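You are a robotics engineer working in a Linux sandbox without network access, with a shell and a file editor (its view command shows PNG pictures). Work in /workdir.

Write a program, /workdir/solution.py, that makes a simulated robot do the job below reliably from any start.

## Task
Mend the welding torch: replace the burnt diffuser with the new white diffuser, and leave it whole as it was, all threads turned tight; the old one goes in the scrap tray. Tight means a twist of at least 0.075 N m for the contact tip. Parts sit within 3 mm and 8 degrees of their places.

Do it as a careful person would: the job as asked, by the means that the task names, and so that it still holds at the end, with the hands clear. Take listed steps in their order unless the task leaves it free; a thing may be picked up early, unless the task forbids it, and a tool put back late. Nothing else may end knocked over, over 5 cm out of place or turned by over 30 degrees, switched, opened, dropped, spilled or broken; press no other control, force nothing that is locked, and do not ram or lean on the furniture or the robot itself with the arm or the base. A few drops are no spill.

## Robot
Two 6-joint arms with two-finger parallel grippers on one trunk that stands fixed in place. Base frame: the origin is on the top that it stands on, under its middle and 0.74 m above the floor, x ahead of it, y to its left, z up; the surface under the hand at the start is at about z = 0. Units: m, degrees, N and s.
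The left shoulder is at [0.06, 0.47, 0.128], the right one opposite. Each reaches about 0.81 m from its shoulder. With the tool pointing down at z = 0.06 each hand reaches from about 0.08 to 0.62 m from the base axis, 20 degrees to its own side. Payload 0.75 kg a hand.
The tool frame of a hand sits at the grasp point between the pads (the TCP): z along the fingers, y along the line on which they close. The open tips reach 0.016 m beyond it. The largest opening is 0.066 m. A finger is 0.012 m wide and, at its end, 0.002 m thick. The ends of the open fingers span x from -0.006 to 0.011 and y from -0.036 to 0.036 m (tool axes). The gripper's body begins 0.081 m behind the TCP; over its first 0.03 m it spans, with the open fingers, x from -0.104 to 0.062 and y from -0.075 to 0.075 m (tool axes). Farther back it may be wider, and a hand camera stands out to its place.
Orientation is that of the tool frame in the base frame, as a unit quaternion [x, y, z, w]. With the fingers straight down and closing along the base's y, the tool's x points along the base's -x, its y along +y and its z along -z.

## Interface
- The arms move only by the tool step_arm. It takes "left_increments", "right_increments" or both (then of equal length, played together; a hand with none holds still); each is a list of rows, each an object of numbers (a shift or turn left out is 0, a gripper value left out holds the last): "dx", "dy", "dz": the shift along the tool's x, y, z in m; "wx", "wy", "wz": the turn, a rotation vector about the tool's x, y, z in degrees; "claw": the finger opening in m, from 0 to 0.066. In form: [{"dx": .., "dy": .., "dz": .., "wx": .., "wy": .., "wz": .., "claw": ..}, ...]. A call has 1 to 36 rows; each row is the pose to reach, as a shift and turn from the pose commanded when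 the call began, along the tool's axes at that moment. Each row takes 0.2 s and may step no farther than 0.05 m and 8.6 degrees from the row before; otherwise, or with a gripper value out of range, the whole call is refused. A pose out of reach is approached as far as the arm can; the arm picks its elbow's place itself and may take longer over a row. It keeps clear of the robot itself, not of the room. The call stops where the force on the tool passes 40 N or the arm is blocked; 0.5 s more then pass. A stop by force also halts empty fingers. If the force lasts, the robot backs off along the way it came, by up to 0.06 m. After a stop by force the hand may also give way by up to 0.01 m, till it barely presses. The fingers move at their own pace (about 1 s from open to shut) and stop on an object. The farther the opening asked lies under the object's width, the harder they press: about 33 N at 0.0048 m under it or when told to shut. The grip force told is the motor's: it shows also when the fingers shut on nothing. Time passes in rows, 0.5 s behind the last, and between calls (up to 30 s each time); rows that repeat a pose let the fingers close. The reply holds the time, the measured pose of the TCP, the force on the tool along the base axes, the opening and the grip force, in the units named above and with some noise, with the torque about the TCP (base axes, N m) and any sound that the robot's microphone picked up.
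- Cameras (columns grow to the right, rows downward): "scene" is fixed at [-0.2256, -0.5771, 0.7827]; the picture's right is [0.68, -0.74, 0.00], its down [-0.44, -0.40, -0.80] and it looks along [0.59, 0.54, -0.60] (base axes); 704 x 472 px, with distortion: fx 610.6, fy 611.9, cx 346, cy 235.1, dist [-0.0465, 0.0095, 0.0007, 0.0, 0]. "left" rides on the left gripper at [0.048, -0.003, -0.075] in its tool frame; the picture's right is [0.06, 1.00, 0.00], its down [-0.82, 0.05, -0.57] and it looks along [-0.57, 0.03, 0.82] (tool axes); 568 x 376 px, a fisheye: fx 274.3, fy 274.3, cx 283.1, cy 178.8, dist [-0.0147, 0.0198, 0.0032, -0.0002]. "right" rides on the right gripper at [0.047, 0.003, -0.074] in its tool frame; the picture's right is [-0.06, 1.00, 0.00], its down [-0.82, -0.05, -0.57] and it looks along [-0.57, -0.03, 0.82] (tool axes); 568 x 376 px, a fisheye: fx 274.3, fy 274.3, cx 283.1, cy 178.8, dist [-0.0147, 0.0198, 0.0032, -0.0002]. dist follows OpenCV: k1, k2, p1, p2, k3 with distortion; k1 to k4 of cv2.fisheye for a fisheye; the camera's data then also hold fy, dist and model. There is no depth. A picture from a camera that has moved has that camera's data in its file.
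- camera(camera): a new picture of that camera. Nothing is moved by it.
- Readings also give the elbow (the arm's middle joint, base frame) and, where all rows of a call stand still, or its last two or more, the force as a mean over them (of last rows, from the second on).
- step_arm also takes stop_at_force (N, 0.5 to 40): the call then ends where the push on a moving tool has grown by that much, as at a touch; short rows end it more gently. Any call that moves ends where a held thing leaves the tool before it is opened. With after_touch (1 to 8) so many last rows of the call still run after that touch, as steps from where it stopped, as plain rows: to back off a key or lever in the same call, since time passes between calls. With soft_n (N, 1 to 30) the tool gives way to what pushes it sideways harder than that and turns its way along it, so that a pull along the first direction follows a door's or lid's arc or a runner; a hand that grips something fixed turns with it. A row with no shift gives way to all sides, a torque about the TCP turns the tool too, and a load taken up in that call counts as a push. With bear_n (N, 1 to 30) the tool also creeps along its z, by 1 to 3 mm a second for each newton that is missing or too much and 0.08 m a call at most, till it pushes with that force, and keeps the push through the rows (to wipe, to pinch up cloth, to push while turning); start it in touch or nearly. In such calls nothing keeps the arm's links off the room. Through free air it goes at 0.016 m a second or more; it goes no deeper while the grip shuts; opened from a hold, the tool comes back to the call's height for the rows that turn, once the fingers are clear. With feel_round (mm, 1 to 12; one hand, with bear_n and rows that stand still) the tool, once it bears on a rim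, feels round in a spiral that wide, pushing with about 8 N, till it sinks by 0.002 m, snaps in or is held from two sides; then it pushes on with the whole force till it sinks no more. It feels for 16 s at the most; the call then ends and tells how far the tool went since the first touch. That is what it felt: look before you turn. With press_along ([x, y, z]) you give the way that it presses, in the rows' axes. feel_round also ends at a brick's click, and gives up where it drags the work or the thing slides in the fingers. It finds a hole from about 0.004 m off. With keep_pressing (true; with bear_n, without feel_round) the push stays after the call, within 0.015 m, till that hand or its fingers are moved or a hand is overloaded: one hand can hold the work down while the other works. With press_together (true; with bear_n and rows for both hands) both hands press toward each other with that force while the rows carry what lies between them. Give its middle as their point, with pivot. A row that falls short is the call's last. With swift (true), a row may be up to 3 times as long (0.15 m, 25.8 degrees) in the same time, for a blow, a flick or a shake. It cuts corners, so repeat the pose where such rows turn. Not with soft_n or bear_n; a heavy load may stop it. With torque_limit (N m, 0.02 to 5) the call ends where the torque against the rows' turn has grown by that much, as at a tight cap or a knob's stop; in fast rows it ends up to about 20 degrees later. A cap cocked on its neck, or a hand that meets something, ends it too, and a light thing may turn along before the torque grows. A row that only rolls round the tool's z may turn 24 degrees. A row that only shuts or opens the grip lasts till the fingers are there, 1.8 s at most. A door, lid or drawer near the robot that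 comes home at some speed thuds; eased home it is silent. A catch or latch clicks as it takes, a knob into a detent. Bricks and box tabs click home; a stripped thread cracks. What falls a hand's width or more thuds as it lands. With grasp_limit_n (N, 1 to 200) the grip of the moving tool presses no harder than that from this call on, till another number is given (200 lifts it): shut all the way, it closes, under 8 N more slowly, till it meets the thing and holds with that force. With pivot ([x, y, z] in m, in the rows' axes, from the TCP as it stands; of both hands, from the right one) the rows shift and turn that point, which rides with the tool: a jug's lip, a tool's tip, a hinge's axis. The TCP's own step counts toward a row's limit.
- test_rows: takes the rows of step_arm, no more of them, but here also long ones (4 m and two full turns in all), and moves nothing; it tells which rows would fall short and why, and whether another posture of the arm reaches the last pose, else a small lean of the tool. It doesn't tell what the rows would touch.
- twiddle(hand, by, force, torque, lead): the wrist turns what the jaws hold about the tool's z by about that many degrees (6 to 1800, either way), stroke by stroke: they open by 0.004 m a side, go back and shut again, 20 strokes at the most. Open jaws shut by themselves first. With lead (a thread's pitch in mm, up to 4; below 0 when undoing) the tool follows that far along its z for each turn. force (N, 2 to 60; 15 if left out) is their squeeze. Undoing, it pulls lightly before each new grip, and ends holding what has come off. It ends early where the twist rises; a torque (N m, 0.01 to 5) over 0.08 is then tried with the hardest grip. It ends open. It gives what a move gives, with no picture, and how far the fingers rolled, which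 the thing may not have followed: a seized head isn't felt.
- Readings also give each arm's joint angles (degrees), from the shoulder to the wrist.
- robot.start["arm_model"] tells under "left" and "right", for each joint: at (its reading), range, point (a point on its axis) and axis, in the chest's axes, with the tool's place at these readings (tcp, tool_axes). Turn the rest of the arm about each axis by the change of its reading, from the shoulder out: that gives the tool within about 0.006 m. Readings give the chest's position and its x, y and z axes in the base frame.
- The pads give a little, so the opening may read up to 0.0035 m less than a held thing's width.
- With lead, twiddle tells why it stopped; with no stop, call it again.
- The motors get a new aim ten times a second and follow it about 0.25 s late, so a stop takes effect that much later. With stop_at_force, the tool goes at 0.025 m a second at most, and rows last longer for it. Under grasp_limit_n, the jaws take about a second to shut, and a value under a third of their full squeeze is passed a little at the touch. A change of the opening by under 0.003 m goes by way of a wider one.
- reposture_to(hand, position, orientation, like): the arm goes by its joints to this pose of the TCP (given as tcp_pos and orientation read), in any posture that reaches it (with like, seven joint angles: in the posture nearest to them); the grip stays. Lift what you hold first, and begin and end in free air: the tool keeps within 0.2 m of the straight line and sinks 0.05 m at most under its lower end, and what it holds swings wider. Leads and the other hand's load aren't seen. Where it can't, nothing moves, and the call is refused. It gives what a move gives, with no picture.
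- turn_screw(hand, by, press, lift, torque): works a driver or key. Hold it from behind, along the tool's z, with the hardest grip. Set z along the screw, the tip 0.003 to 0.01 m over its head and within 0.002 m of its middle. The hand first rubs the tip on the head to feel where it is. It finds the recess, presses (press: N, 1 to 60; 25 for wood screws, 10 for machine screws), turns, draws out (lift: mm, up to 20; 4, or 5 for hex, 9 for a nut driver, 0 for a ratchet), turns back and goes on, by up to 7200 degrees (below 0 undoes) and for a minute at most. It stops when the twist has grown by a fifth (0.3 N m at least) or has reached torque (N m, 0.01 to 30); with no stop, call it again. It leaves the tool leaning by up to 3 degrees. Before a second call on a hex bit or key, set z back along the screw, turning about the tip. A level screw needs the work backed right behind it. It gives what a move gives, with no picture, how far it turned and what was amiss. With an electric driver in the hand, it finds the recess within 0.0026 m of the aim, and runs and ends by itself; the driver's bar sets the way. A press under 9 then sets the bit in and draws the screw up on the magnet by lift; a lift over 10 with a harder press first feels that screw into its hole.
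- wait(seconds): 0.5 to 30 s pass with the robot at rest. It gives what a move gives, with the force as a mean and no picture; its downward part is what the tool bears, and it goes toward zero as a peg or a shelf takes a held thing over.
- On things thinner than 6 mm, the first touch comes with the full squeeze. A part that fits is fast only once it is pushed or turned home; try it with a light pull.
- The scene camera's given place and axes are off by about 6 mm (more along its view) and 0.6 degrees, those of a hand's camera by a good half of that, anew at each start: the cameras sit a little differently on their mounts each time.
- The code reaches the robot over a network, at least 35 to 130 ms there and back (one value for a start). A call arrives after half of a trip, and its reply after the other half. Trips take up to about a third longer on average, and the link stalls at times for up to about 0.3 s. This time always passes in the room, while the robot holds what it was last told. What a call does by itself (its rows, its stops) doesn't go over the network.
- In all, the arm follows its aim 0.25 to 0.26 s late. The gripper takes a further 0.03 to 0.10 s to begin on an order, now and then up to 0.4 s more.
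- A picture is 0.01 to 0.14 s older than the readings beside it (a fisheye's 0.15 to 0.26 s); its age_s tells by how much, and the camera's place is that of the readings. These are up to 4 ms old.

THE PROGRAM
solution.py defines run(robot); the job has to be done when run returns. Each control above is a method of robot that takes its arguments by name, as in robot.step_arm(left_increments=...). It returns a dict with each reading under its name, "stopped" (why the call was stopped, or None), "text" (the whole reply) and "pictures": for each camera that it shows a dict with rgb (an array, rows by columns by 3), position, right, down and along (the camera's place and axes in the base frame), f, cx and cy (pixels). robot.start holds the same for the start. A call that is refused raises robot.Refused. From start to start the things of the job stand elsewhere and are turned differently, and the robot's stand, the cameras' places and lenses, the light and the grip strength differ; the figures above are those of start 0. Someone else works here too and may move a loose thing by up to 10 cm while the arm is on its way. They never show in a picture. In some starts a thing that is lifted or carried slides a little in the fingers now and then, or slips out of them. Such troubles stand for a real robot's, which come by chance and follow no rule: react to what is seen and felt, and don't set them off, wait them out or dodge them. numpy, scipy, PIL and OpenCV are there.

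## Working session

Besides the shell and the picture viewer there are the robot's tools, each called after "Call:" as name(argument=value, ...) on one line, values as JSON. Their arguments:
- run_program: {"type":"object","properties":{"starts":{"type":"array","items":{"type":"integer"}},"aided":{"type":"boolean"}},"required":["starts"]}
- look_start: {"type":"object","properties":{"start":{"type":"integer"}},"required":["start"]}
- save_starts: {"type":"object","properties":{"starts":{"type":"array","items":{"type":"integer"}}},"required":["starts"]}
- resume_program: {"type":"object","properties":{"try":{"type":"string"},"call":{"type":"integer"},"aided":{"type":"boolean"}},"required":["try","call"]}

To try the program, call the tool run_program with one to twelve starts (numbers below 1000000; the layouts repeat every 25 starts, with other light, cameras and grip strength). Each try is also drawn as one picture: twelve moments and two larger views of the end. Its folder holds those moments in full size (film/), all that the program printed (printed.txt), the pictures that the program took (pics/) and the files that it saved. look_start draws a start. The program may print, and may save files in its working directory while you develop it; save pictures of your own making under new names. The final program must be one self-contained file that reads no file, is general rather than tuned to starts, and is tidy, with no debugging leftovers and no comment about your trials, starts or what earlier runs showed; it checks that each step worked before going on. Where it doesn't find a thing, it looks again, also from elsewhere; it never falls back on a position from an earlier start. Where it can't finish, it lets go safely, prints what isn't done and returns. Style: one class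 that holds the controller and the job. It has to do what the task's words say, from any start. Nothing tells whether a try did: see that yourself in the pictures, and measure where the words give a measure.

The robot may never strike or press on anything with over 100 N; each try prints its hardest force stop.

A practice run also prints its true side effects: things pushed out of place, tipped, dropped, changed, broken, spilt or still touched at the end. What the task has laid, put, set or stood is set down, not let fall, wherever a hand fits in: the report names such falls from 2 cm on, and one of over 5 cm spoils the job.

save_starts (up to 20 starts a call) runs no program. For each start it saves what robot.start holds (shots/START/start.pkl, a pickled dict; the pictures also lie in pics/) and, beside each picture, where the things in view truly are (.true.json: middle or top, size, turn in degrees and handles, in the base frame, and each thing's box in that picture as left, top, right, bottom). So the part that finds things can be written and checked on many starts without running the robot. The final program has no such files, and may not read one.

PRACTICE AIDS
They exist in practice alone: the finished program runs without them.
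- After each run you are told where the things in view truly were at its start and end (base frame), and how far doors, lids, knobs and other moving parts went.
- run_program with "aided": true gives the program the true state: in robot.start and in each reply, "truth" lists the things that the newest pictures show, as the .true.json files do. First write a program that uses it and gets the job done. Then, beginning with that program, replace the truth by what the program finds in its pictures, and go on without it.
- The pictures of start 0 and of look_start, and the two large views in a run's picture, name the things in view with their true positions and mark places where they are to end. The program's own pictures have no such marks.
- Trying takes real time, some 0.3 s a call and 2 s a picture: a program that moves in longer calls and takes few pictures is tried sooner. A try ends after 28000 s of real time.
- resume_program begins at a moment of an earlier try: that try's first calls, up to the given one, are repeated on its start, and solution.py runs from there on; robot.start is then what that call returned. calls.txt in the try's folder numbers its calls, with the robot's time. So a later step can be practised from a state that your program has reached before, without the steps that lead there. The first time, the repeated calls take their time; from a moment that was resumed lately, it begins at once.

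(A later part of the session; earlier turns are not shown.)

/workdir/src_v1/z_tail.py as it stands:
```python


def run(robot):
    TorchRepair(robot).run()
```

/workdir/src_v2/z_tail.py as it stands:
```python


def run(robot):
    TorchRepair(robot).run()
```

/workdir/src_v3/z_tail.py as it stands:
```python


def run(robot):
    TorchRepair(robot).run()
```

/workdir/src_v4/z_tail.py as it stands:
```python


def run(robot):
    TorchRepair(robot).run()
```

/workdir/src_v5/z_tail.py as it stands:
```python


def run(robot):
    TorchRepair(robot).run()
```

```bash
cd /workdir && cat src/a_head.py src/b_arm.py
```

```text
"""Mend a welding torch with two arms: swap its burnt diffuser for the new white one.

Places are given in the torch's frame: the origin is on the table under the torch's head, z points up
and y toward the parts rack. A part's own frame has its origin in the middle of its lower end and z
along its axis. Every thing is modelled as a few convex pieces, which serve both to find it in the
hand cameras' pictures and to keep the hands clear of it.
"""
from itertools import chain, product
from types import SimpleNamespace

import cv2
import numpy as np
from numpy.linalg import inv, norm
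from scipy.spatial import ConvexHull
from scipy.spatial.distance import cdist

UP = np.array([0.0, 0.0, 1.0])
STILL = np.eye(4)


def unit(v):
    return v / (norm(v, axis=-1, keepdims=True) + 1e-12)


def rot(vector):
    return cv2.Rodrigues(np.asarray(vector, float))[0]


def rotvec(matrix):
    return cv2.Rodrigues(np.ascontiguousarray(matrix[:3, :3]))[0].ravel()


def frame(origin=(0, 0, 0), axes=np.eye(3)):
    pose = np.eye(4)
    pose[:3, :3], pose[:3, 3] = axes, origin
    return pose


def spin(degrees, axis=2):
    return frame(axes=rot(np.radians(degrees) * np.eye(3)[axis]))


def nudge(change):
    """The pose that a rotation vector and a shift, six numbers in all, stand for."""
    return frame(change[3:6], rot(change[:3]))


def apply(pose, points):
    return np.asarray(points) @ pose[:3, :3].T + pose[:3, 3]


def gap(start, end):
    """The rotation vector and the shift that lead from one pose to another."""
    return np.r_[rotvec(end[:3, :3] @ start[:3, :3].T), end[:3, 3] - start[:3, 3]]


def tool(place, heading, lean=0.0):
    """A tool pose whose camera faces the heading, with the fingers tipped that way from straight down."""
    return frame(place) @ spin(heading) @ spin(180 - lean, 1)


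def tones(rgb):
    """Colours on a scale on which the light's tint is an offset and its brightness counts little."""
    logs = np.log(np.asarray(rgb, np.float32) + 8)
    return logs - 0.6 * logs.mean(-1, keepdims=True)


def piece(points, colour=None, solid=True):
    """A convex piece of a thing. One without a colour only hides what lies behind it."""
    points = np.array(points, float)
    planes = np.unique(ConvexHull(points).equations.round(6), axis=0) if solid else None
    return SimpleNamespace(points=points, colour=colour, planes=planes)


def block(xs, ys, zs, colour=None):
    return piece(list(product(xs, ys, zs)), colour, solid=len(zs) > 1)


def lathe(profile, colour=None, at=(0, 0), sides=24):
    """A turned piece with the given (radius, height) profile; a single pair gives a flat disc."""
    angles = np.arange(sides) * 2 * np.pi / sides
    points = [(at[0] + r * np.cos(a), at[1] + r * np.sin(a), z) for r, z in profile for a in angles]
    return piece(points, colour, solid=len(profile) > 1)


def rod(start, end, radius):
    corners = unit(np.array([p for p in product((-1, 0, 1), repeat=3) if any(p)], float)) * radius
    return piece(np.vstack([corners + start, corners + end]))


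def outside(pieces, points):
    """How far each point is, at least, from the nearest of the solid pieces."""
    return np.min([(p.planes[:, :3] @ points.T + p.planes[:, 3:]).max(0) for p in pieces if p.planes is not None], 0)


TABLE, BLUE, SLATE, PAPER = (135, 170, 150), (80, 165, 225), (80, 82, 92), (235, 240, 238)
BLACK, HOLE, STEEL, RED = (45, 48, 50), (25, 22, 18), (205, 205, 205), (190, 45, 60)
BRASS, BRIGHT_BRASS, COPPER = (120, 115, 55), (225, 205, 115), (140, 80, 42)


def diffuser(side, end, bore):
    return [lathe([(0.01, 0), (0.01, 0.024)], side)] + [
        lathe([(r, z)], colour) for z in (0, 0.024) for r, colour in ((0.01, end), (0.007, bore))]


def nozzle(side):
    return [lathe([(0.0135, 0), (0.0135, 0.062), (0.0102, 0.084)], side), lathe([(0.0115, 0)], HOLE),
            lathe([(0.01, 0.084)], (165, 165, 165)), lathe([(0.0079, 0.084)], HOLE)]


SHAPES = {
    "base": [block((-0.0448, 0.0448), (-0.11, 0.0396), (0, 0.008), BLUE),
             block((-0.0853, -0.0147), (0.0965, 0.304), (0, 0.003), SLATE),
             block((-0.0853, -0.0147), (0.11, 0.2905), (0, 0.014), SLATE),
             *[lathe([(0.0037, 0.0092)], STEEL, at) for at in product((-0.033, 0.033), (-0.0986, 0.028))],
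             *[block((-0.083, -0.0694), (y - 0.0273, y + 0.0273), (0.0142,), PAPER) for y in (0.1401, 0.2003, 0.2605)],
             lathe([(0.0077, 0.0142)], PAPER, (-0.05, 0.2003)),
             lathe([(0.0042, 0.0142)], HOLE, (-0.05, 0.2003)),
             lathe([(0.005, 0.014), (0.005, 0.025)], None, (-0.05, 0.1401), 8),
             lathe([(0.009, 0.014), (0.009, 0.025)], None, (-0.05, 0.2605), 8)],
    "torch": [piece([(x, y, z) for x in (-0.024, 0.024)
                     for y, z in ((-0.088, 0.008), (-0.088, 0.034), (-0.056, 0.034), (-0.024, 0.008))]),
              rod((0, -0.040, 0.030), (0, -0.036, 0.034), 0.0145),
              rod((0, -0.033, 0.038), (0, -0.008, 0.066), 0.010),
              rod((0, -0.008, 0.066), (0, 0, 0.082), 0.010),
              lathe([(0.0135, 0.090), (0.0135, 0.103)], BLACK),
              lathe([(0.011, 0.103), (0.011, 0.1235)], BRASS),
              lathe([(0.0104, 0.1245)], BRIGHT_BRASS),
              lathe([(0.006, 0.1245), (0.006, 0.1485)], BRASS),
              lathe([(0.0056, 0.1495)], BRIGHT_BRASS),
              lathe([(0.0045, 0.1495)], HOLE)],
    "nozzle": nozzle((100, 115, 108)),
    "lying nozzle": nozzle((185, 185, 188)),
    "tip": [lathe([(0.003, 0), (0.003, 0.0095)], COPPER),
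            lathe([(0.00866, 0.0095), (0.00866, 0.025)], COPPER, sides=6),
            lathe([(0.006, 0.025), (0.006, 0.036), (0.0036, 0.045)], COPPER),
            lathe([(0.0034, 0.045)], (190, 110, 60))],
    "old diffuser": diffuser((48, 46, 46), (60, 58, 58), HOLE),
    "new diffuser": diffuser((185, 190, 190), (240, 242, 240), (110, 112, 112)),
    "tray": [block((-0.0515, 0.0515), (-0.0615, 0.0615), (0, 0.004), RED)] + [
        piece([(x * (0.0515 + z / 10), y * (0.0615 + z / 10), z) for x in xs for y in ys for z in (0, 0.03)], RED)
        for wall in ((-1, -0.95), (0.95, 1)) for xs, ys in ((wall, (-1, 1)), ((-1, 1), wall))],
    "leaflet": [piece([(x, y, z) for x, z in ((0, 0), (0.135, 0.265), (0.193, 0)) for y in (-0.21, 0.21)])],
}
# Points on the leaflet's face, just inside its lower edge and its sides, and the same just outside.
LEAFLET_RIM = np.array([[(0.51 * z, y, z) for y, z in [(y, 0.012 * s) for y in np.linspace(-0.2, 0.2, 30)] + [
    (side * (0.21 - 0.01 * s), z) for side in (-1, 1) for z in np.linspace(0.01, 0.13, 8)]] for s in (1, -1)])
NOZZLE_MOUTH = [lathe([(radius, 0.084)]).points for radius in (0.0055, 0.0095)]  # points in it and on its rim

NOZZLE, TIP, OLD, NEW = "nozzle", "tip", "old diffuser", "new diffuser"
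# Each part's size; where on its axis it is gripped, by which point of the pads; and on the torch the
# height of its seat and the height from which it is lowered.
PARTS = {
    NOZZLE: SimpleNamespace(width=0.027, length=0.084, hold=0.048, pad=(0.001, 0, 0.004), seat=0.103, entry=0.21),
    TIP: SimpleNamespace(width=0.015, length=0.045, hold=0.024, pad=(0.0, 0, 0.008), seat=0.140, entry=0.17),
    OLD: SimpleNamespace(width=0.020, length=0.024, hold=0.0145, pad=(0.002, 0, 0.008), seat=0.125, entry=0.165),
    NEW: SimpleNamespace(width=0.020, length=0.024, hold=0.0145, pad=(0.002, 0, 0.008), seat=0.125, entry=0.165),
}
SEATS = {name: frame((0, 0, part.seat)) for name, part in PARTS.items()}
LYING = {name: frame((-part.length / 2, 0, part.width / 2)) @ spin(90, 1) @ spin(90) for name, part in PARTS.items()}
STEM_TOP = 0.1495
PITCH, THREAD = 0.00125, 0.0054  # of the tip's thread, and how deep it can go in
OVERRUN = 0.0052  # a tip that has gone in deeper than this has run past its seat
BINDING, TIGHT = 0.09, 0.24  # the twists, with the wrist's friction, at which the tip begins to bind and is tight
TIP_LOOSE = frame(UP * THREAD) @ SEATS[TIP]  # where the tip rests before its thread takes
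SEEN, PLAIN = 0.6, 0.75  # the shares of a thing's outline that must be found to take it as seen, and as plainly seen
SPARE = 0.013  # by how much the jaws open wider than a part
LEANS = (0, 15, -15, 25, -25, 33, -33, -38, 42, -42, 50, 57, 64, 90, -90)  # between the fingers and a part's axis

# The hand, in the tool's frame. A finger's y counts outward from its pad.
FINGER = np.array([[(x, y, z) for x in xs for y in ys] for z, xs, ys in (
    (0.016, (-0.002, 0.008), (0, 0.003)), (-0.026, (-0.018, 0.017), (0.002, 0.021)),
    (-0.065, (-0.029, 0.026), (0.004, 0.032)))])
HAND_BOXES = (((-0.024, 0.024), (-0.075, 0.075), (-0.105, -0.075)), ((-0.062, 0.062), (-0.03, 0.03), (-0.135, -0.081)),
              ((-0.104, -0.06), (-0.027, 0.027), (-0.11, -0.081)), ((-0.115, -0.06), (-0.027, 0.027), (-0.14, -0.09)))
FINGER_EDGES = np.array([[(-0.0208, 0.0052, -0.0358), (-0.002, -0.0001, 0.016)],
                         [(-0.002, -0.0001, 0.016), (0.0076, 0, 0.016)],
                         [(0.0083, 0.003, 0.0136), (0.0162, 0.0202, -0.0258)]])
FINGER_POINTS = np.vstack([a + (b - a) * t for a, b in zip(FINGER, FINGER[1:]) for t in np.linspace(0, 1, 7)])
FINGER_POINTS = np.vstack([FINGER_POINTS, (FINGER_POINTS[1::4] + FINGER_POINTS[3::4]) / 2])
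HAND_POINTS = np.array([p for box in HAND_BOXES for p in product(
    *[np.linspace(a, b, 2 + int((b - a) / 0.016)) for a, b in box])
    if any(np.isclose(c, ends).any() for c, ends in zip(p, box))])

TRUNK = [lathe([(0.053, 0), (0.053, 0.05), (0.037, 0.11)], sides=12), rod((0, 0, 0.08), (-0.18, 0, 0.63), 0.024)]
STAND = [(0.11, 0), (0.11, 0.1), (0.085, 0.2), (0.04, 0.25)]  # the room that an arm's own foot and shoulder take
WRIST, REACH = (0, 0, -0.2), 0.597  # the wrist in the tool's frame, and how far it may be from the shoulder
JOINTS = [0, 1, 3, 4, 5, 6]  # the moving ones among the seven that are read
TOUCH, PULL = 9.5, 14  # the forces, downward and upward, that are more than the joints' friction
SIDE_FRICTION = 12  # how much more of it there is sideways
PUSH = 25  # the force that presses the nozzle home


def lies(place):
    return abs(place[2, 2]) < 0.5


def shape(name, place):
    """A thing's pieces. The polished nozzle mirrors the table while it stands and the lamps while it lies."""
    return SHAPES["lying nozzle" if name == NOZZLE and lies(place) else name]


def hand_points(opening):
    """Points on the hand's surface, and the room that each should have."""
    fingers = FINGER_POINTS + [0, opening / 2, 0]
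    points = np.vstack([fingers, fingers * [1, -1, 1], HAND_POINTS])
    return points, np.interp(-points[:, 2], [-0.016, 0.03, 0.08], [0.0025, 0.006, 0.013])


class TorchRepair:
    """The controller of both arms and the job. A step that fails raises RuntimeError."""

    def __init__(self, robot):
        self.robot = robot
        self.now = robot.start
        self.random = np.random.default_rng(0)
        self.arms = [self.describe_arm(name) for name in ("left", "right")]
        self.places = {}  # the known things that no hand holds
        self.handled = set()  # the parts that have been picked up
        self.last_seen, self.best_sighting = {}, {}
        self.troubles = []
        self.turner = self.helper = None  # the arm that screws the tip, and the other
        self.tight = False

    def note(self, *words):
        pass


    def mark(self, tag):
        pass

    # ---- Arms ----

    def describe_arm(self, name):
        start = self.robot.start
        model, chest = start["arm_model"][name], np.array(start["chest position"])
        signs = np.array([1, 1, 1, 1, 1, 1] if name == "left" else [-1, 1, 1, -1, 1, -1])  # undo the mirroring
        arm = SimpleNamespace(
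            name=name, signs=signs, at=np.radians(model["at"])[JOINTS] * signs,
            limits=np.radians(model["range"])[JOINTS], points=np.array(model["point"])[JOINTS] + chest,
            axes=unit(np.array(model["axis"])[JOINTS] * signs[:, None]),
            tool=frame(np.array(model["tcp"]) + chest, rot(rotvec(np.array(model["tool_axes"]).T))),
            base=STILL, tied=False, part=None, grasp=None, resting=False, way_out=UP, bound_for=None, shunned=[])
        arm.stand = [lathe(STAND, at=arm.points[1][:2], sides=16)]
        # The estimated errors: six joint offsets, the camera's turn and shift on its mount, the base's shift.
        arm.error = np.zeros(15)
        arm.covariance = np.diag(np.r_[np.radians([3, 1.5, 1.5, 2.5, 2, 2]), [0.006] * 3, 0.002, 0.002, 0.004,
                                       0.05, 0.05, 0.003] ** 2)
        picture = start["pictures"][name]
        axes = np.array([picture["right"], picture["down"], picture["along"]]).T
        arm.aim = self.reading(arm)
        arm.mount = inv(arm.aim) @ frame(picture["position"], rot(rotvec(axes)))
        arm.seen_at = self.joints(arm)
        return arm

    def other(self, arm):
        return self.arms[arm is self.arms[0]]

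    def reading(self, arm):
        *vector, scalar = self.now[arm.name + "_orientation"]
        turn = unit(np.array(vector, float)) * 2 * np.arctan2(norm(vector), scalar)
        return frame(self.now[arm.name + "_tcp_pos"], rot(turn))

    def opening(self, arm):
        return self.now[arm.name + "_grip_width"]

    def force(self, arm):
        """The force on the tool in the torch's frame, the joints' friction included."""
        return arm.base[:3, :3] @ self.now.get(arm.name + "_mean force", self.now[arm.name + "_wrist_force"])

    def twist(self, arm):
        """The torque with which the tool is held back from a clockwise roll."""
        return -self.reading(arm)[:3, 2] @ self.now[arm.name + "_wrist_torque"]

    @staticmethod
    def forward(arm, q):
        """The tool's pose, its Jacobian and the joints' places in the robot's frame."""
        pose, points, axes = np.eye(4), np.empty((6, 3)), np.empty((6, 3))
        for i, (point, axis, angle) in enumerate(zip(arm.points, arm.axes, q - arm.at)):
            points[i], axes[i], turn = apply(pose, point), pose[:3, :3] @ axis, rot(axis * angle)
            pose = pose @ frame(point - turn @ point, turn)
        pose = pose @ arm.tool
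        return pose, np.vstack([axes.T, np.cross(axes, pose[:3, 3] - points).T]), points

    def joints(self, arm):
        """The joint angles, sharpened by the finer reading of the tool's position."""
        q = np.radians(self.now[arm.name + "_joint angles"])[JOINTS] * arm.signs
        pose, jacobian, _ = self.forward(arm, q)
        weights = np.repeat([1.0, 20.0], 3)
        slope = jacobian * weights[:, None]
        return q + np.linalg.solve(slope.T @ slope + 4 * np.eye(6), slope.T @ (weights * gap(pose, self.reading(arm))))

    def command(self, arm):
        """The joint angles that the arm was last told to take."""
        q = self.joints(arm)
        for _ in range(4):
            pose, jacobian, _ = self.forward(arm, q)
            q = q + np.linalg.solve(jacobian.T @ jacobian + 1e-6 * np.eye(6), jacobian.T @ gap(pose, arm.aim))
        return q

    def stiction(self, arm, q):
        """How far each joint's command must lie below (first row) or above it before friction lets it move."""
        outreach = norm((self.forward(arm, q)[2][4] - arm.points[1])[:2])
        return np.radians([[-0.14, -0.85 - 3.5 * outreach, -0.65, -0.06, -0.2, -0.1],
                           [0.14, 0.05 - 0.8 * outreach, -0.02, 0.06, 0.12, 0.1]])

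    def pose(self, arm, q=None, error=None):
        """Where the tool truly is in the torch's frame."""
        q, error = self.joints(arm) if q is None else q, arm.error if error is None else error
        return frame(error[12:]) @ arm.base @ self.forward(arm, q + error[:6])[0]

    @staticmethod
    def mount(arm, error=None):
        return arm.mount @ nudge((arm.error if error is None else error)[6:12])

    def camera(self, arm, q=None, error=None):
        return self.pose(arm, q, error) @ self.mount(arm, error)

    @staticmethod
    def shoulder(arm):
        return apply(arm.base, arm.points[1]) + arm.error[12:]

    def solve(self, arm, pose, q=None):
        """Joint angles that put the tool at a pose, the nearest to q if given; None if it's out of reach."""
        goal = inv(frame(arm.error[12:]) @ arm.base) @ pose
        wrist = apply(goal, WRIST) - arm.points[1]
        if norm(wrist) > REACH:
            return None
        if q is None:
            azimuth = np.arctan2(wrist[1], wrist[0])
            roll = np.arctan2(-goal[0, 1], goal[1, 1]) - azimuth
            q = np.array([-azimuth, 0.3, 1.1, 0, 1.2, (roll + np.pi) % (2 * np.pi) - np.pi])
        weights = np.repeat([0.2, 1.0], 3)
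        for _ in range(25):
            at, jacobian, _ = self.forward(arm, q + arm.error[:6])
            miss, slope = weights * gap(at, goal), jacobian * weights[:, None]
            if norm(miss) < 2e-5:
                inside = (q > arm.limits[:, 0] + 0.1) & (q < arm.limits[:, 1] - 0.1)
                return q if inside.all() and q[2] > 0.3 and q[4] > 0.3 else None
            change = np.linalg.solve(slope.T @ slope + 1e-5 * np.eye(6), slope.T @ miss)
            q = q + change * min(1, 0.5 / np.abs(change).max())
        return None

    def within_reach(self, arm, pose, point):
        """The pose, leant about a point of the tool just as far as the arm's length demands."""
        centre = apply(pose, point)
        axis = unit(np.cross(centre - self.shoulder(arm), UP))
        for angle in np.arange(0, 0.2, 0.005):
            leant = frame(centre, rot(axis * angle)) @ frame(-centre) @ pose
            if norm(apply(leant, WRIST) - self.shoulder(arm)) < REACH:
                break
        return leant

    # ---- Moving ----

    def drive(self, arm, commands, claw=None):
        """Takes the arm's command through the given joint angles."""
        poses, last = [], self.command(arm)
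        for q in commands:
            for count in range(1, 200):
                steps = [self.forward(arm, q)[0] for q in np.linspace(last, q, count + 1)]
                gaps = np.array([gap(a, b) for a, b in zip(steps, steps[1:])])
                if norm(gaps[:, :3], axis=1).max() < np.radians(8) and norm(gaps[:, 3:], axis=1).max() < 0.04:
                    break
            poses, last = poses + steps[1:], q
        for first in range(0, len(poses), 36):
            rows = []
            for pose in poses[first:first + 36]:
                change = inv(arm.aim) @ pose
                values = np.r_[change[:3, 3], np.degrees(rotvec(change))].tolist()
                rows.append(dict(zip(("dx", "dy", "dz", "wx", "wy", "wz"), values), **({"claw": claw} if claw else {})))
            self.now = self.robot.step_arm(**{arm.name + "_increments": rows})
            arm.aim = pose
            if self.stopped():
                raise RuntimeError("the %s arm was stopped" % arm.name)
        self.check_hold(arm)

    def stopped(self):
        """Tells whether the last move ended early, and if so takes up the arms' commands anew."""
        ended = bool(self.now["stopped"]) or "short" in self.now["text"]
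        if ended:
            self.hold_still()
        return ended

    def hold_still(self):
        """Makes the place where each arm stands its command."""
        for arm in sorted(self.arms, key=lambda arm: arm.resting):
            arm.aim = self.reading(arm)
            turn = rotvec(arm.aim)
            self.now = self.robot.reposture_to(
                hand=arm.name, position=arm.aim[:3, 3].tolist(), like=self.now[arm.name + "_joint angles"],
                orientation=np.r_[unit(turn) * np.sin(norm(turn) / 2), np.cos(norm(turn) / 2)].tolist())

    def jaws(self, arm, claw):
        self.now = self.robot.step_arm(**{arm.name + "_increments": [{"claw": claw}]})
        self.stopped()

    def roll(self, arm, degrees, pace=23, **options):
        """Rolls the hand, counterclockwise from above for degrees over 0. Tells whether it wasn't stopped."""
        calls = int(np.ceil(abs(degrees) / min(120, 36 * pace)))
        for _ in range(calls):
            angles = np.linspace(0, -degrees / calls, 1 + int(np.ceil(abs(degrees) / calls / pace)))[1:]
            rows = [{"wz": angle} for angle in angles.tolist()]
            self.now = self.robot.step_arm(**{arm.name + "_increments": rows}, **options)
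            arm.aim = arm.aim @ spin(angles[-1])
            if self.stopped():
                return False
        return True

    def check_hold(self, arm):
        name = arm.part
        if name and self.opening(arm) < PARTS[name].width / 2:
            self.last_seen[name], arm.part = self.pose(arm)[:3, 3] * [1, 1, 0], None
            raise RuntimeError("the %s slipped out of the fingers" % name)

    def relax(self, arm):
        """Takes away any push or pull without moving the arm."""
        q = self.joints(arm)
        self.drive(arm, [q + self.stiction(arm, q).mean(0)])

    def steer(self, arm, goal, point=(0, 0, 0)):
        """One short move that takes a point of the tool toward its place at the goal pose.

        A joint that has to turn back ends up less exactly, so it is left alone unless it is needed."""
        q, goal = self.joints(arm), self.within_reach(arm, goal, point)
        tension, pose, band = self.command(arm) - q, self.pose(arm, q), self.stiction(arm, q)
        weights = np.array([0.05, 0.05, 0.02, 1, 1, 0.5])
        miss = weights * gap(pose @ frame(point), goal @ frame(point))
        slope = np.array([weights * gap(pose @ frame(point), self.pose(arm, q + 1e-4 * e) @ frame(point)) / 1e-4
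                          for e in np.eye(6)]).T
        best = None
        for moving in product((0, 1), repeat=6):
            change = np.linalg.lstsq(slope * moving, miss, rcond=None)[0] * moving
            needed = np.where(change > 0, np.maximum(tension, band[1]), np.minimum(tension, band[0]))
            doubt = (0.0004 + 0.25 * np.abs(needed - tension) ** 0.5 * 0.07) * moving
            cost = norm(slope @ change - miss) ** 2 + norm(slope * doubt) ** 2
            if best is None or cost < best[0]:
                best = cost, q + change + np.where(moving, needed, band.mean(0))
        self.drive(arm, [best[1]] * 3)

    def settle(self, arm, goal, point=(0, 0, 0), within=0.0005):
        goal = self.within_reach(arm, goal, point)
        for _ in range(7):
            miss = gap(self.pose(arm) @ frame(point), goal @ frame(point))
            self.note("   settle", np.degrees(miss[:3]).round(2), (miss[3:] * 1e3).round(2))
            if norm(miss[3:5]) < within and abs(miss[5]) < 0.002 and norm(miss[:2]) < 0.02:
                return
            self.steer(arm, goal, point)

    def feed(self, arm, goal, step, point=(0, 0, 0), force=None):
        """Moves the tool by the step, again and again, till it is abreast of the goal pose, something snaps
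        home or the tool is held back with the given force. Gives the distance left."""
        way, stalls = unit(step), 0
        force = force or (PULL if way[2] > 0 else TOUCH) + SIDE_FRICTION * norm(way[:2])
        left = (apply(goal, point) - apply(self.pose(arm), point)) @ way
        for _ in range(80):
            if left < 0.001:
                break
            stride, before = min(norm(step), left), left
            self.steer(arm, frame(way * (stride - left)) @ goal, point)
            left = (apply(goal, point) - apply(self.pose(arm), point)) @ way
            stalls = stalls + 1 if before - left < 0.6 * stride else 0
            self.note("   feed", (np.array([stride * np.sign(way[2]), before - left, left]) * 1e3).round(1),
                      (gap(self.pose(arm) @ frame(point), goal @ frame(point))[3:5] * 1e3).round(1),
                      self.now.get(arm.name + "_mean force"))
            if "snap" in self.now["text"] or -self.force(arm) @ way > force * (1 if stalls else 1.6) or stalls > 14:
                break
        return left

    def ladder(self, arm, q, width):
        """Joint angles that draw the hand up from q rung by rung, and aside or inward where it must."""
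        rungs = [q]
        while len(rungs) < 9 and self.pose(arm, rungs[-1])[2, 3] < 0.33:
            pose, best = self.pose(arm, rungs[-1]), (-np.inf, None)
            inward = unit((self.shoulder(arm) - pose[:3, 3]) * [1, 1, 0])
            steps = np.array([(40, 0, 0), (40, 25, 0), (20, 45, 0), (40, -25, 0), (40, 10, 25), (40, 10, -25)]) / 1000
            for step in (*steps @ [UP, inward, np.cross(UP, inward)], 0.01 * UP - 0.03 * pose[:3, 2]):
                q = self.solve(arm, self.within_reach(arm, frame(step) @ pose, (0, 0, 0)), rungs[-1])
                if q is not None:
                    room = min(self.clearance(arm, at, width, passing=True) for at in (q, (q + rungs[-1]) / 2))
                    best = max(best, (room, q), key=lambda option: option[0])
                if best[0] >= 1.3:
                    break
            if best[1] is None:
                break
            rungs.append(best[1])
        return rungs

    def travel(self, arm, goal, claw=None):
        """Goes to the given joint angles, drawing the arm up on the way as far as the things need."""
        def clear(a, b):
            count = 2 + int(np.abs((b - a) * [1, 1, 1, 0.5, 0.5, 0.3]).max() / 0.025)
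            between, least = self.random.permutation(np.linspace(a, b, count)), enough - (1 - share) * abs(enough)
            return all(self.clearance(arm, q, width, passing=True) >= least for q in between)

        start, width = self.joints(arm), max(self.opening(arm), claw or 0)
        enough = min([1.0] + [self.clearance(arm, q, width, passing=True) for q in (start, goal)])
        ups, downs = (self.ladder(arm, q, width) for q in (start, goal))
        for share, (i, j) in product((0.85, 0.5), sorted(product(range(len(ups)), range(len(downs))), key=sum)):
            path = ups[:i + 1] + downs[j::-1]
            if clear(ups[i], downs[j]) and all(map(clear, path, path[1:])):
                break
        else:
            raise RuntimeError("no clear way for the %s arm" % arm.name)
        commands, tension = [], np.clip(self.command(arm) - start, *self.stiction(arm, start))
        for a, b in zip(path, path[1:]):
            if np.abs(b - a).max() > 0.002:
                low, high = self.stiction(arm, b)
                tension = np.where(np.abs(b - a) < 0.002, tension, np.where(b > a, high, low))
                commands += [a + tension] * (not commands) + [b + tension]
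        self.note("travel", arm.name, i, j, share, round(enough, 2), np.degrees(goal).round())
        arm.way_out = UP
        self.drive(arm, commands, claw)

    def rest(self, arm):
        """Takes a hand out of the other's way, to its own side of the table."""
        if not arm.resting:
            place = apply(arm.base, (0.24, np.sign(arm.points[1][1]) * 0.5, 0.26)) + arm.error[12:]
            self.travel(arm, self.solve(arm, tool(place, np.degrees(rotvec(arm.base)[2]))))
            arm.resting = True

    def go(self, arm, goal, claw=None):
        """Travels once the other arm is out of the way."""
        self.rest(self.other(arm))
        arm.resting, arm.bound_for = False, goal
        self.travel(arm, goal, claw)
```

```bash
cd /workdir && time python3 dev/mock.py 0 13 22 2>&1 | tail -30; cat dev/stops.py; cat dev/build.py
```

```text
0 ok  sim 818s calls 580 pics 31 cpu 42 worst 0.40 (19, 'left', array([ 0.045, -0.022,  0.05 ])) | new l 33 3.52;noz l 0 0.01;old r 42 1.14;new r 42 1.03
13 ok  sim 770s calls 552 pics 28 cpu 22 worst -1.62 (473, 'left', array([0.001, 0.01 , 0.148])) | noz l 15 0.26;old r 0 0.01;new r 15 0.43
22 ok  sim 778s calls 557 pics 31 cpu 62 worst 0.67  | new l 0 2.77;noz l 0 0.01;old r 33 0.96;new r 33 0.58
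import glob,re,sys
for d in sorted(sum((glob.glob(f'runs/{r}_start*') for r in sys.argv[1:]),[])):
    out=[]; cr=[]
    def flush():
        if cr: out.append('%s..%s(%d)'%(cr[0],cr[-1],len(cr)) if len(cr)>1 else cr[0]); cr.clear()
    for l in open(d+'/debug.txt'):
        m=re.search(r'creep (\S+) (\S+)',l)
        if m: cr.append('%.0f:%.2f'%(float(m[1]),float(m[2])))
        m=re.search(r'pinch (\S+) \[([^\]]*)\]',l)
        if m: flush(); out.append('p%+.1f'%float(m[2].split()[1]))
        if 'trouble' in l: flush(); out.append('T')
    flush(); print(d[5:],' '.join(out))
import sys,re,ast
parts=['a_head','b_arm','c_vision','d_plan','e_find','f_job']
def source(): return ''.join(open(f'/workdir/src/{p}.py').read().rstrip('\n')+'\n'+('\n' if p in('a_head','b_arm') else '') for p in parts)
def final():
    s=source(); lines=s.split('\n'); drop=set()
    for n in ast.walk(ast.parse(s)):
        if isinstance(n,ast.Expr) and isinstance(n.value,ast.Call) and isinstance(n.value.func,ast.Attribute) and n.value.func.attr in('note','mark') \
           or isinstance(n,ast.FunctionDef) and n.name in('note','mark'): drop|=set(range(n.lineno-1,n.end_lineno))
    s='\n'.join(l for i,l in enumerate(lines) if i not in drop)
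    s=re.sub(r'\n{3,}(?=    )','\n\n',s)
    return s+open('/workdir/src/z_tail.py').read()
if __name__=='__main__':
    s=source()
    if sys.argv[1]=='dev':
        w=open('/workdir/src/devwrap.py').read()
        rs=[a for a in sys.argv[2:] if a.endswith('.pkl')]; ex=[a for a in sys.argv[2:] if a.endswith('.py')]
        w=w.replace('RESUME = None','RESUME = '+repr(['/workdir/'+r for r in rs]))
        s+=w+''.join('\n'+open(e).read() for e in ex)
    else: s=final()
    open('/workdir/solution.py','w').write(s); compile(s,'s','exec'); print(len(s.split('\n')),'lines')
real	2m7.423s
user	2m7.343s
sys	0m0.101s
```

```bash
cd /workdir && python3 dev/build.py dev
```

```text
1689 lines
```

Call:
run_program(starts=[71,73,74,75,76,77,78,79,80,81,82,83])

```text
start 71: the program ran to its end; ended at 629 s after 439 calls; force stops 0; side effects: none; picture: runs/042_start71/film.png
truly, at the start (base frame, m): white diffuser middle [0.273, 0.214, 0.026], turned 166.0 degrees; contact tip middle [0.31, 0.1, 0.163], turned -90.0 degrees; gas nozzle middle [0.31, 0.1, 0.145], turned -90.0 degrees; torch scrap top [0.26, -0.14, 0.004], turned -90.0 degrees; torch leaflet middle [0.484, 0.173, 0.133], turned -88.0 degrees
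truly, at the end (base frame, m): contact tip middle [0.31, 0.1, 0.163], turned 121.0 degrees; gas nozzle middle [0.311, 0.099, 0.146], turned -92.0 degrees; burnt diffuser middle [0.259, -0.139, 0.016], turned -99.0 degrees; torch scrap top [0.26, -0.14, 0.004], turned -90.0 degrees; torch leaflet middle [0.484, 0.173, 0.133], turned -88.0 degrees
The torch is mended.

start 73: the program ran to its end; ended at 662 s after 447 calls; force stops 0; side effects: none; picture: runs/042_start73/film.png
truly, at the start (base frame, m): white diffuser middle [0.322, 0.154, 0.012], turned 158.0 degrees; contact tip middle [0.26, 0.1, 0.163], turned -90.0 degrees; gas nozzle middle [0.26, 0.1, 0.145], turned -90.0 degrees; torch scrap top [0.21, -0.14, 0.004], turned -90.0 degrees; torch leaflet middle [0.501, 0.126, 0.133], turned -82.0 degrees
truly, at the end (base frame, m): contact tip middle [0.26, 0.1, 0.163], turned 149.0 degrees; gas nozzle middle [0.26, 0.1, 0.145], turned -91.0 degrees; burnt diffuser middle [0.208, -0.139, 0.016], turned -89.0 degrees; torch scrap top [0.21, -0.14, 0.004], turned -90.0 degrees; scrap tray middle [0.21, -0.14, 0.015], turned -90.0 degrees
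The torch is mended.

start 74: the program ran to its end; ended at 687 s after 474 calls; force stops 0; side effects: none; picture: runs/042_start74/film.png
truly, at the start (base frame, m): white diffuser middle [0.387, 0.251, 0.012], turned -161.0 degrees; contact tip middle [0.36, 0.05, 0.163], turned -90.0 degrees; gas nozzle middle [0.36, 0.05, 0.145], turned -90.0 degrees; torch scrap top [0.31, -0.19, 0.004], turned -90.0 degrees; torch leaflet middle [0.528, 0.017, 0.133], turned -86.0 degrees; scrap tray middle [0.31, -0.19, 0.015], turned -90.0 degrees
truly, at the end (base frame, m): contact tip middle [0.36, 0.05, 0.163], turned 136.0 degrees; gas nozzle middle [0.361, 0.049, 0.145], turned -90.0 degrees; burnt diffuser middle [0.31, -0.189, 0.016], turned 109.0 degrees; torch scrap top [0.31, -0.19, 0.004], turned -90.0 degrees; scrap tray middle [0.31, -0.19, 0.015], turned -90.0 degrees
The torch is mended.

start 75: the program ran to its end; ended at 710 s after 443 calls; force stops 0; side effects: none; picture: runs/042_start75/film.png
truly, at the start (base frame, m): white diffuser middle [0.354, 0.126, 0.02], turned -41.0 degrees; contact tip middle [0.31, 0.15, 0.163], turned -90.0 degrees; gas nozzle middle [0.31, 0.15, 0.145], turned -90.0 degrees; torch scrap top [0.26, -0.09, 0.004], turned -90.0 degrees; torch leaflet middle [0.513, 0.069, 0.133], turned -92.0 degrees
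truly, at the end (base frame, m): contact tip middle [0.31, 0.15, 0.163], turned 139.0 degrees; gas nozzle middle [0.31, 0.15, 0.146], turned -88.0 degrees; burnt diffuser middle [0.26, -0.09, 0.016], turned 31.0 degrees; torch scrap top [0.26, -0.09, 0.004], turned -90.0 degrees
The torch is mended.

start 76: the program ran to its end; ended at 661 s after 426 calls; force stops 0; side effects: none; picture: runs/042_start76/film.png
truly, at the start (base frame, m): white diffuser middle [0.253, 0.089, 0.012], turned -171.0 degrees; contact tip middle [0.31, 0.05, 0.163], turned -90.0 degrees; gas nozzle middle [0.31, 0.05, 0.145], turned -90.0 degrees; torch scrap top [0.26, -0.19, 0.004], turned -90.0 degrees; scrap tray middle [0.26, -0.19, 0.015], turned -90.0 degrees; torch leaflet middle [0.512, -0.027, 0.133], turned -105.0 degrees
truly, at the end (base frame, m): contact tip middle [0.31, 0.05, 0.163], turned 149.0 degrees; gas nozzle middle [0.31, 0.049, 0.145], turned -90.0 degrees; burnt diffuser middle [0.259, -0.188, 0.016], turned -91.0 degrees; torch scrap top [0.26, -0.19, 0.004], turned -90.0 degrees; scrap tray middle [0.26, -0.19, 0.015], turned -90.0 degrees
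The torch is mended.

start 77: the program ran to its end; ended at 698 s after 455 calls; force stops 0; side effects: none; picture: runs/042_start77/film.png
truly, at the start (base frame, m): white diffuser middle [0.335, 0.137, 0.02], turned 96.0 degrees; contact tip middle [0.31, 0.15, 0.163], turned -90.0 degrees; gas nozzle middle [0.31, 0.15, 0.145], turned -90.0 degrees; torch scrap top [0.26, -0.09, 0.004], turned -90.0 degrees; torch leaflet middle [0.523, 0.208, 0.133], turned -91.0 degrees
truly, at the end (base frame, m): contact tip middle [0.31, 0.15, 0.163], turned 150.0 degrees; gas nozzle middle [0.31, 0.15, 0.145], turned -96.0 degrees; burnt diffuser middle [0.262, -0.088, 0.016], turned 127.0 degrees; torch scrap top [0.26, -0.09, 0.004], turned -90.0 degrees; torch leaflet middle [0.523, 0.208, 0.133], turned -91.0 degrees
The torch is mended.

start 78: the program ran to its end; ended at 694 s after 450 calls; force stops 0; side effects: none; picture: runs/042_start78/film.png
truly, at the start (base frame, m): white diffuser middle [0.325, 0.04, 0.02], turned -46.0 degrees; gas nozzle middle [0.36, 0.05, 0.145], turned -90.0 degrees; torch scrap top [0.31, -0.19, 0.004], turned -90.0 degrees; scrap tray middle [0.31, -0.19, 0.015], turned -90.0 degrees; torch leaflet middle [0.529, 0.002, 0.133], turned -79.0 degrees
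truly, at the end (base frame, m): contact tip middle [0.36, 0.05, 0.163], turned 150.0 degrees; gas nozzle middle [0.36, 0.05, 0.145], turned -92.0 degrees; burnt diffuser middle [0.311, -0.19, 0.016], turned -108.0 degrees; torch scrap top [0.31, -0.19, 0.004], turned -90.0 degrees; scrap tray middle [0.31, -0.19, 0.015], turned -90.0 degrees
The torch is mended.

start 79: the program ran to its end; ended at 651 s after 437 calls; force stops 0; side effects: none; picture: runs/042_start79/film.png
truly, at the start (base frame, m): white diffuser middle [0.352, 0.163, 0.009], turned -169.0 degrees; contact tip middle [0.36, 0.1, 0.163], turned -90.0 degrees; gas nozzle middle [0.36, 0.1, 0.145], turned -90.0 degrees; torch scrap top [0.31, -0.14, 0.004], turned -90.0 degrees; torch leaflet middle [0.587, 0.128, 0.133], turned -94.0 degrees; scrap tray middle [0.31, -0.14, 0.015], turned -90.0 degrees
truly, at the end (base frame, m): contact tip middle [0.36, 0.1, 0.163], turned 148.0 degrees; gas nozzle middle [0.36, 0.099, 0.146], turned -94.0 degrees; burnt diffuser middle [0.307, -0.139, 0.016], turned -52.0 degrees; torch scrap top [0.31, -0.14, 0.004], turned -90.0 degrees; scrap tray middle [0.31, -0.14, 0.015], turned -90.0 degrees
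The torch is mended.

start 80: the program ran to its end; ended at 684 s after 468 calls; force stops 0; side effects: none; picture: runs/042_start80/film.png
truly, at the start (base frame, m): white diffuser middle [0.32, 0.115, 0.026], turned -70.0 degrees; contact tip middle [0.36, -0.05, 0.163], turned -90.0 degrees; gas nozzle middle [0.36, -0.05, 0.145], turned -90.0 degrees; torch scrap top [0.31, -0.29, 0.004], turned -90.0 degrees; scrap tray middle [0.31, -0.29, 0.015], turned -90.0 degrees; torch leaflet middle [0.523, -0.098, 0.133], turned -94.0 degrees
truly, at the end (base frame, m): white diffuser middle [0.36, -0.05, 0.137], turned -81.0 degrees; gas nozzle middle [0.36, -0.05, 0.146], turned -86.0 degrees; burnt diffuser middle [0.312, -0.289, 0.016], turned -132.0 degrees; torch scrap top [0.31, -0.29, 0.004], turned -90.0 degrees; scrap tray middle [0.31, -0.29, 0.015], turned -90.0 degrees
The torch is mended.

start 81: the program ran to its end; ended at 682 s after 463 calls; force stops 0; side effects: none; picture: runs/042_start81/film.png
truly, at the start (base frame, m): white diffuser middle [0.35, 0.229, 0.012], turned -147.0 degrees; contact tip middle [0.31, 0.1, 0.163], turned -90.0 degrees; gas nozzle middle [0.31, 0.1, 0.145], turned -90.0 degrees; torch scrap top [0.26, -0.14, 0.004], turned -90.0 degrees; torch leaflet middle [0.547, 0.111, 0.133], turned -79.0 degrees
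truly, at the end (base frame, m): contact tip middle [0.31, 0.1, 0.163], turned 150.0 degrees; gas nozzle middle [0.31, 0.1, 0.145], turned -84.0 degrees; burnt diffuser middle [0.261, -0.136, 0.016], turned -139.0 degrees; torch scrap top [0.26, -0.14, 0.004], turned -90.0 degrees; scrap tray middle [0.26, -0.14, 0.015], turned -90.0 degrees
The torch is mended.

start 82: the program ran to its end; ended at 620 s after 417 calls; force stops 0; side effects: none; picture: runs/042_start82/film.png
truly, at the start (base frame, m): white diffuser middle [0.283, 0.08, 0.012], turned 94.0 degrees; contact tip middle [0.26, 0.0, 0.163], turned -90.0 degrees; gas nozzle middle [0.26, 0.0, 0.145], turned -90.0 degrees; torch scrap top [0.21, -0.24, 0.004], turned -90.0 degrees; torch leaflet middle [0.48, -0.098, 0.133], turned -97.0 degrees; scrap tray middle [0.21, -0.24, 0.015], turned -90.0 degrees
truly, at the end (base frame, m): white diffuser middle [0.26, 0.0, 0.137], turned -2.0 degrees; gas nozzle middle [0.26, 0.001, 0.146], turned -81.0 degrees; burnt diffuser middle [0.214, -0.238, 0.016], turned -102.0 degrees; torch scrap top [0.21, -0.239, 0.004], turned -90.0 degrees; scrap tray middle [0.21, -0.239, 0.015], turned -90.0 degrees
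The torch is mended.

start 83: the program ran to its end; ended at 676 s after 446 calls; force stops 0; side effects: none; picture: runs/042_start83/film.png
truly, at the start (base frame, m): white diffuser middle [0.332, 0.058, 0.012], turned 23.0 degrees; contact tip middle [0.26, 0.05, 0.163], turned -90.0 degrees; gas nozzle middle [0.26, 0.05, 0.145], turned -90.0 degrees; torch scrap top [0.21, -0.19, 0.004], turned -90.0 degrees; torch leaflet middle [0.468, 0.172, 0.133], turned -87.0 degrees; scrap tray middle [0.21, -0.19, 0.015], turned -90.0 degrees
truly, at the end (base frame, m): contact tip middle [0.26, 0.05, 0.163], turned 150.0 degrees; gas nozzle middle [0.261, 0.049, 0.146], turned -90.0 degrees; burnt diffuser middle [0.21, -0.186, 0.016], turned -89.0 degrees; torch scrap top [0.21, -0.19, 0.004], turned -90.0 degrees; scrap tray middle [0.21, -0.19, 0.015], turned -90.0 degrees; torch leaflet middle [0.468, 0.172, 0.133], turned -87.0 degrees
The torch is mended.
```

```bash
cd /workdir && python3 dev/stops.py 042; grep -c trouble runs/042_start*/debug.txt; cat runs/042_start71/printed.txt; ls runs/042_start71
```

```text
042_start71 p+0.3 p-0.1 p+0.1 153:0.34
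042_start73 p-0.2 p-0.1 127:0.35
042_start74 p-0.4 p+0.8 p-0.1 p-0.2 p+0.9 p-0.0 110:0.09..139:0.34(9)
042_start75 p-0.3 p-0.5 p+0.2 p-0.2 110:0.13..136:0.33(7)
042_start76 p+0.1 p+0.7 p+0.1 113:0.09..126:0.35(8)
042_start77 p+0.1 p+0.2 p+0.1 241:0.05..113:0.31(14)
042_start78 p-0.4 p-0.2 p-0.2 p-0.1 111:0.16..126:0.36(9)
042_start79 p-0.2 p-0.6 p+0.1 129:0.34
042_start80 p-0.1 p+0.1 118:0.15..145:0.33(7)
042_start81 p-0.3 p+0.1 p+0.1 124:0.35
042_start82 p-0.2 p-0.2 119:0.18..125:0.24(4)
042_start83 p+0.1 p+1.0 p-0.3 p-0.1 115:0.14..126:0.30(7)
runs/042_start71/debug.txt:0
runs/042_start73/debug.txt:0
runs/042_start74/debug.txt:0
runs/042_start75/debug.txt:0
runs/042_start76/debug.txt:0
runs/042_start77/debug.txt:0
runs/042_start78/debug.txt:0
runs/042_start79/debug.txt:0
runs/042_start80/debug.txt:0
runs/042_start81/debug.txt:0
runs/042_start82/debug.txt:0
runs/042_start83/debug.txt:0
The torch is mended.
calls.txt
debug.txt
film
film.png
log.pkl
moves.pkl
pics
printed.txt
solution.py
state_centre.pkl
state_close.pkl
state_new.pkl
state_nozzle.pkl
state_old.pkl
state_screw.pkl
state_surveyed.pkl
state_unscrew.pkl
```

```bash
cd /workdir && grep -nE "wind|creep" runs/042_start77/debug.txt | tail -30; grep -nE "wind|creep" runs/042_start82/debug.txt | tail -12; grep -nE "wind|creep" runs/042_start71/debug.txt | tail -5
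```

```text
487:[298 466s] wind 120 False -7.0 0.031
493:[308 486s] wind 240 False -126.6 0.024
497:[316 503s] wind 240 False -125.1 0.039
501:[324 522s] wind 240 False -125.2 0.049
506:[333 540s] wind 240 False -125.5 0.048
537:[368 588s] wind 240 True -124.5 0.096
538:[369 589s]    creep 241.2 0.054
539:[370 590s]    creep 243.6 0.051
540:[371 591s]    creep 245.3 0.034
541:[372 591s]    creep 247.7 0.016
542:[373 592s]    creep 249.5 0.013
543:[374 593s]    creep 251.4 0.068
548:[384 611s] wind 240 True 65.3 -0.041
549:[385 612s]    creep 99.5 0.087
550:[386 613s]    creep 101.5 0.156
551:[387 613s]    creep 103.4 0.148
552:[388 614s]    creep 105.2 0.135
553:[389 615s]    creep 107.5 0.128
554:[390 616s]    creep 109.6 0.136
555:[391 616s]    creep 111.5 0.185
556:[392 617s]    creep 112.9 0.309
442:[263 384s] wind 120 False -6.7 0.052
448:[273 404s] wind 240 False -124.7 0.012
452:[281 424s] wind 240 False -124.0 0.019
456:[289 442s] wind 240 False -124.2 0.042
460:[297 461s] wind 240 False -122.6 0.06
492:[334 514s] wind 240 False -123.2 0.04
501:[347 535s] wind 240 True -1.1 -0.03
502:[348 535s]    creep 119.1 0.18
503:[349 536s]    creep 121.0 0.149
504:[350 537s]    creep 122.9 0.191
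505:[351 538s]    creep 124.7 0.24
495:[318 464s] wind 240 False -121.2 0.003
499:[326 482s] wind 240 False -120.2 0.004
532:[363 530s] wind 240 False -120.5 0.033
538:[374 548s] wind 240 True -33.4 0.019
539:[375 548s]    creep 153.3 0.339
```

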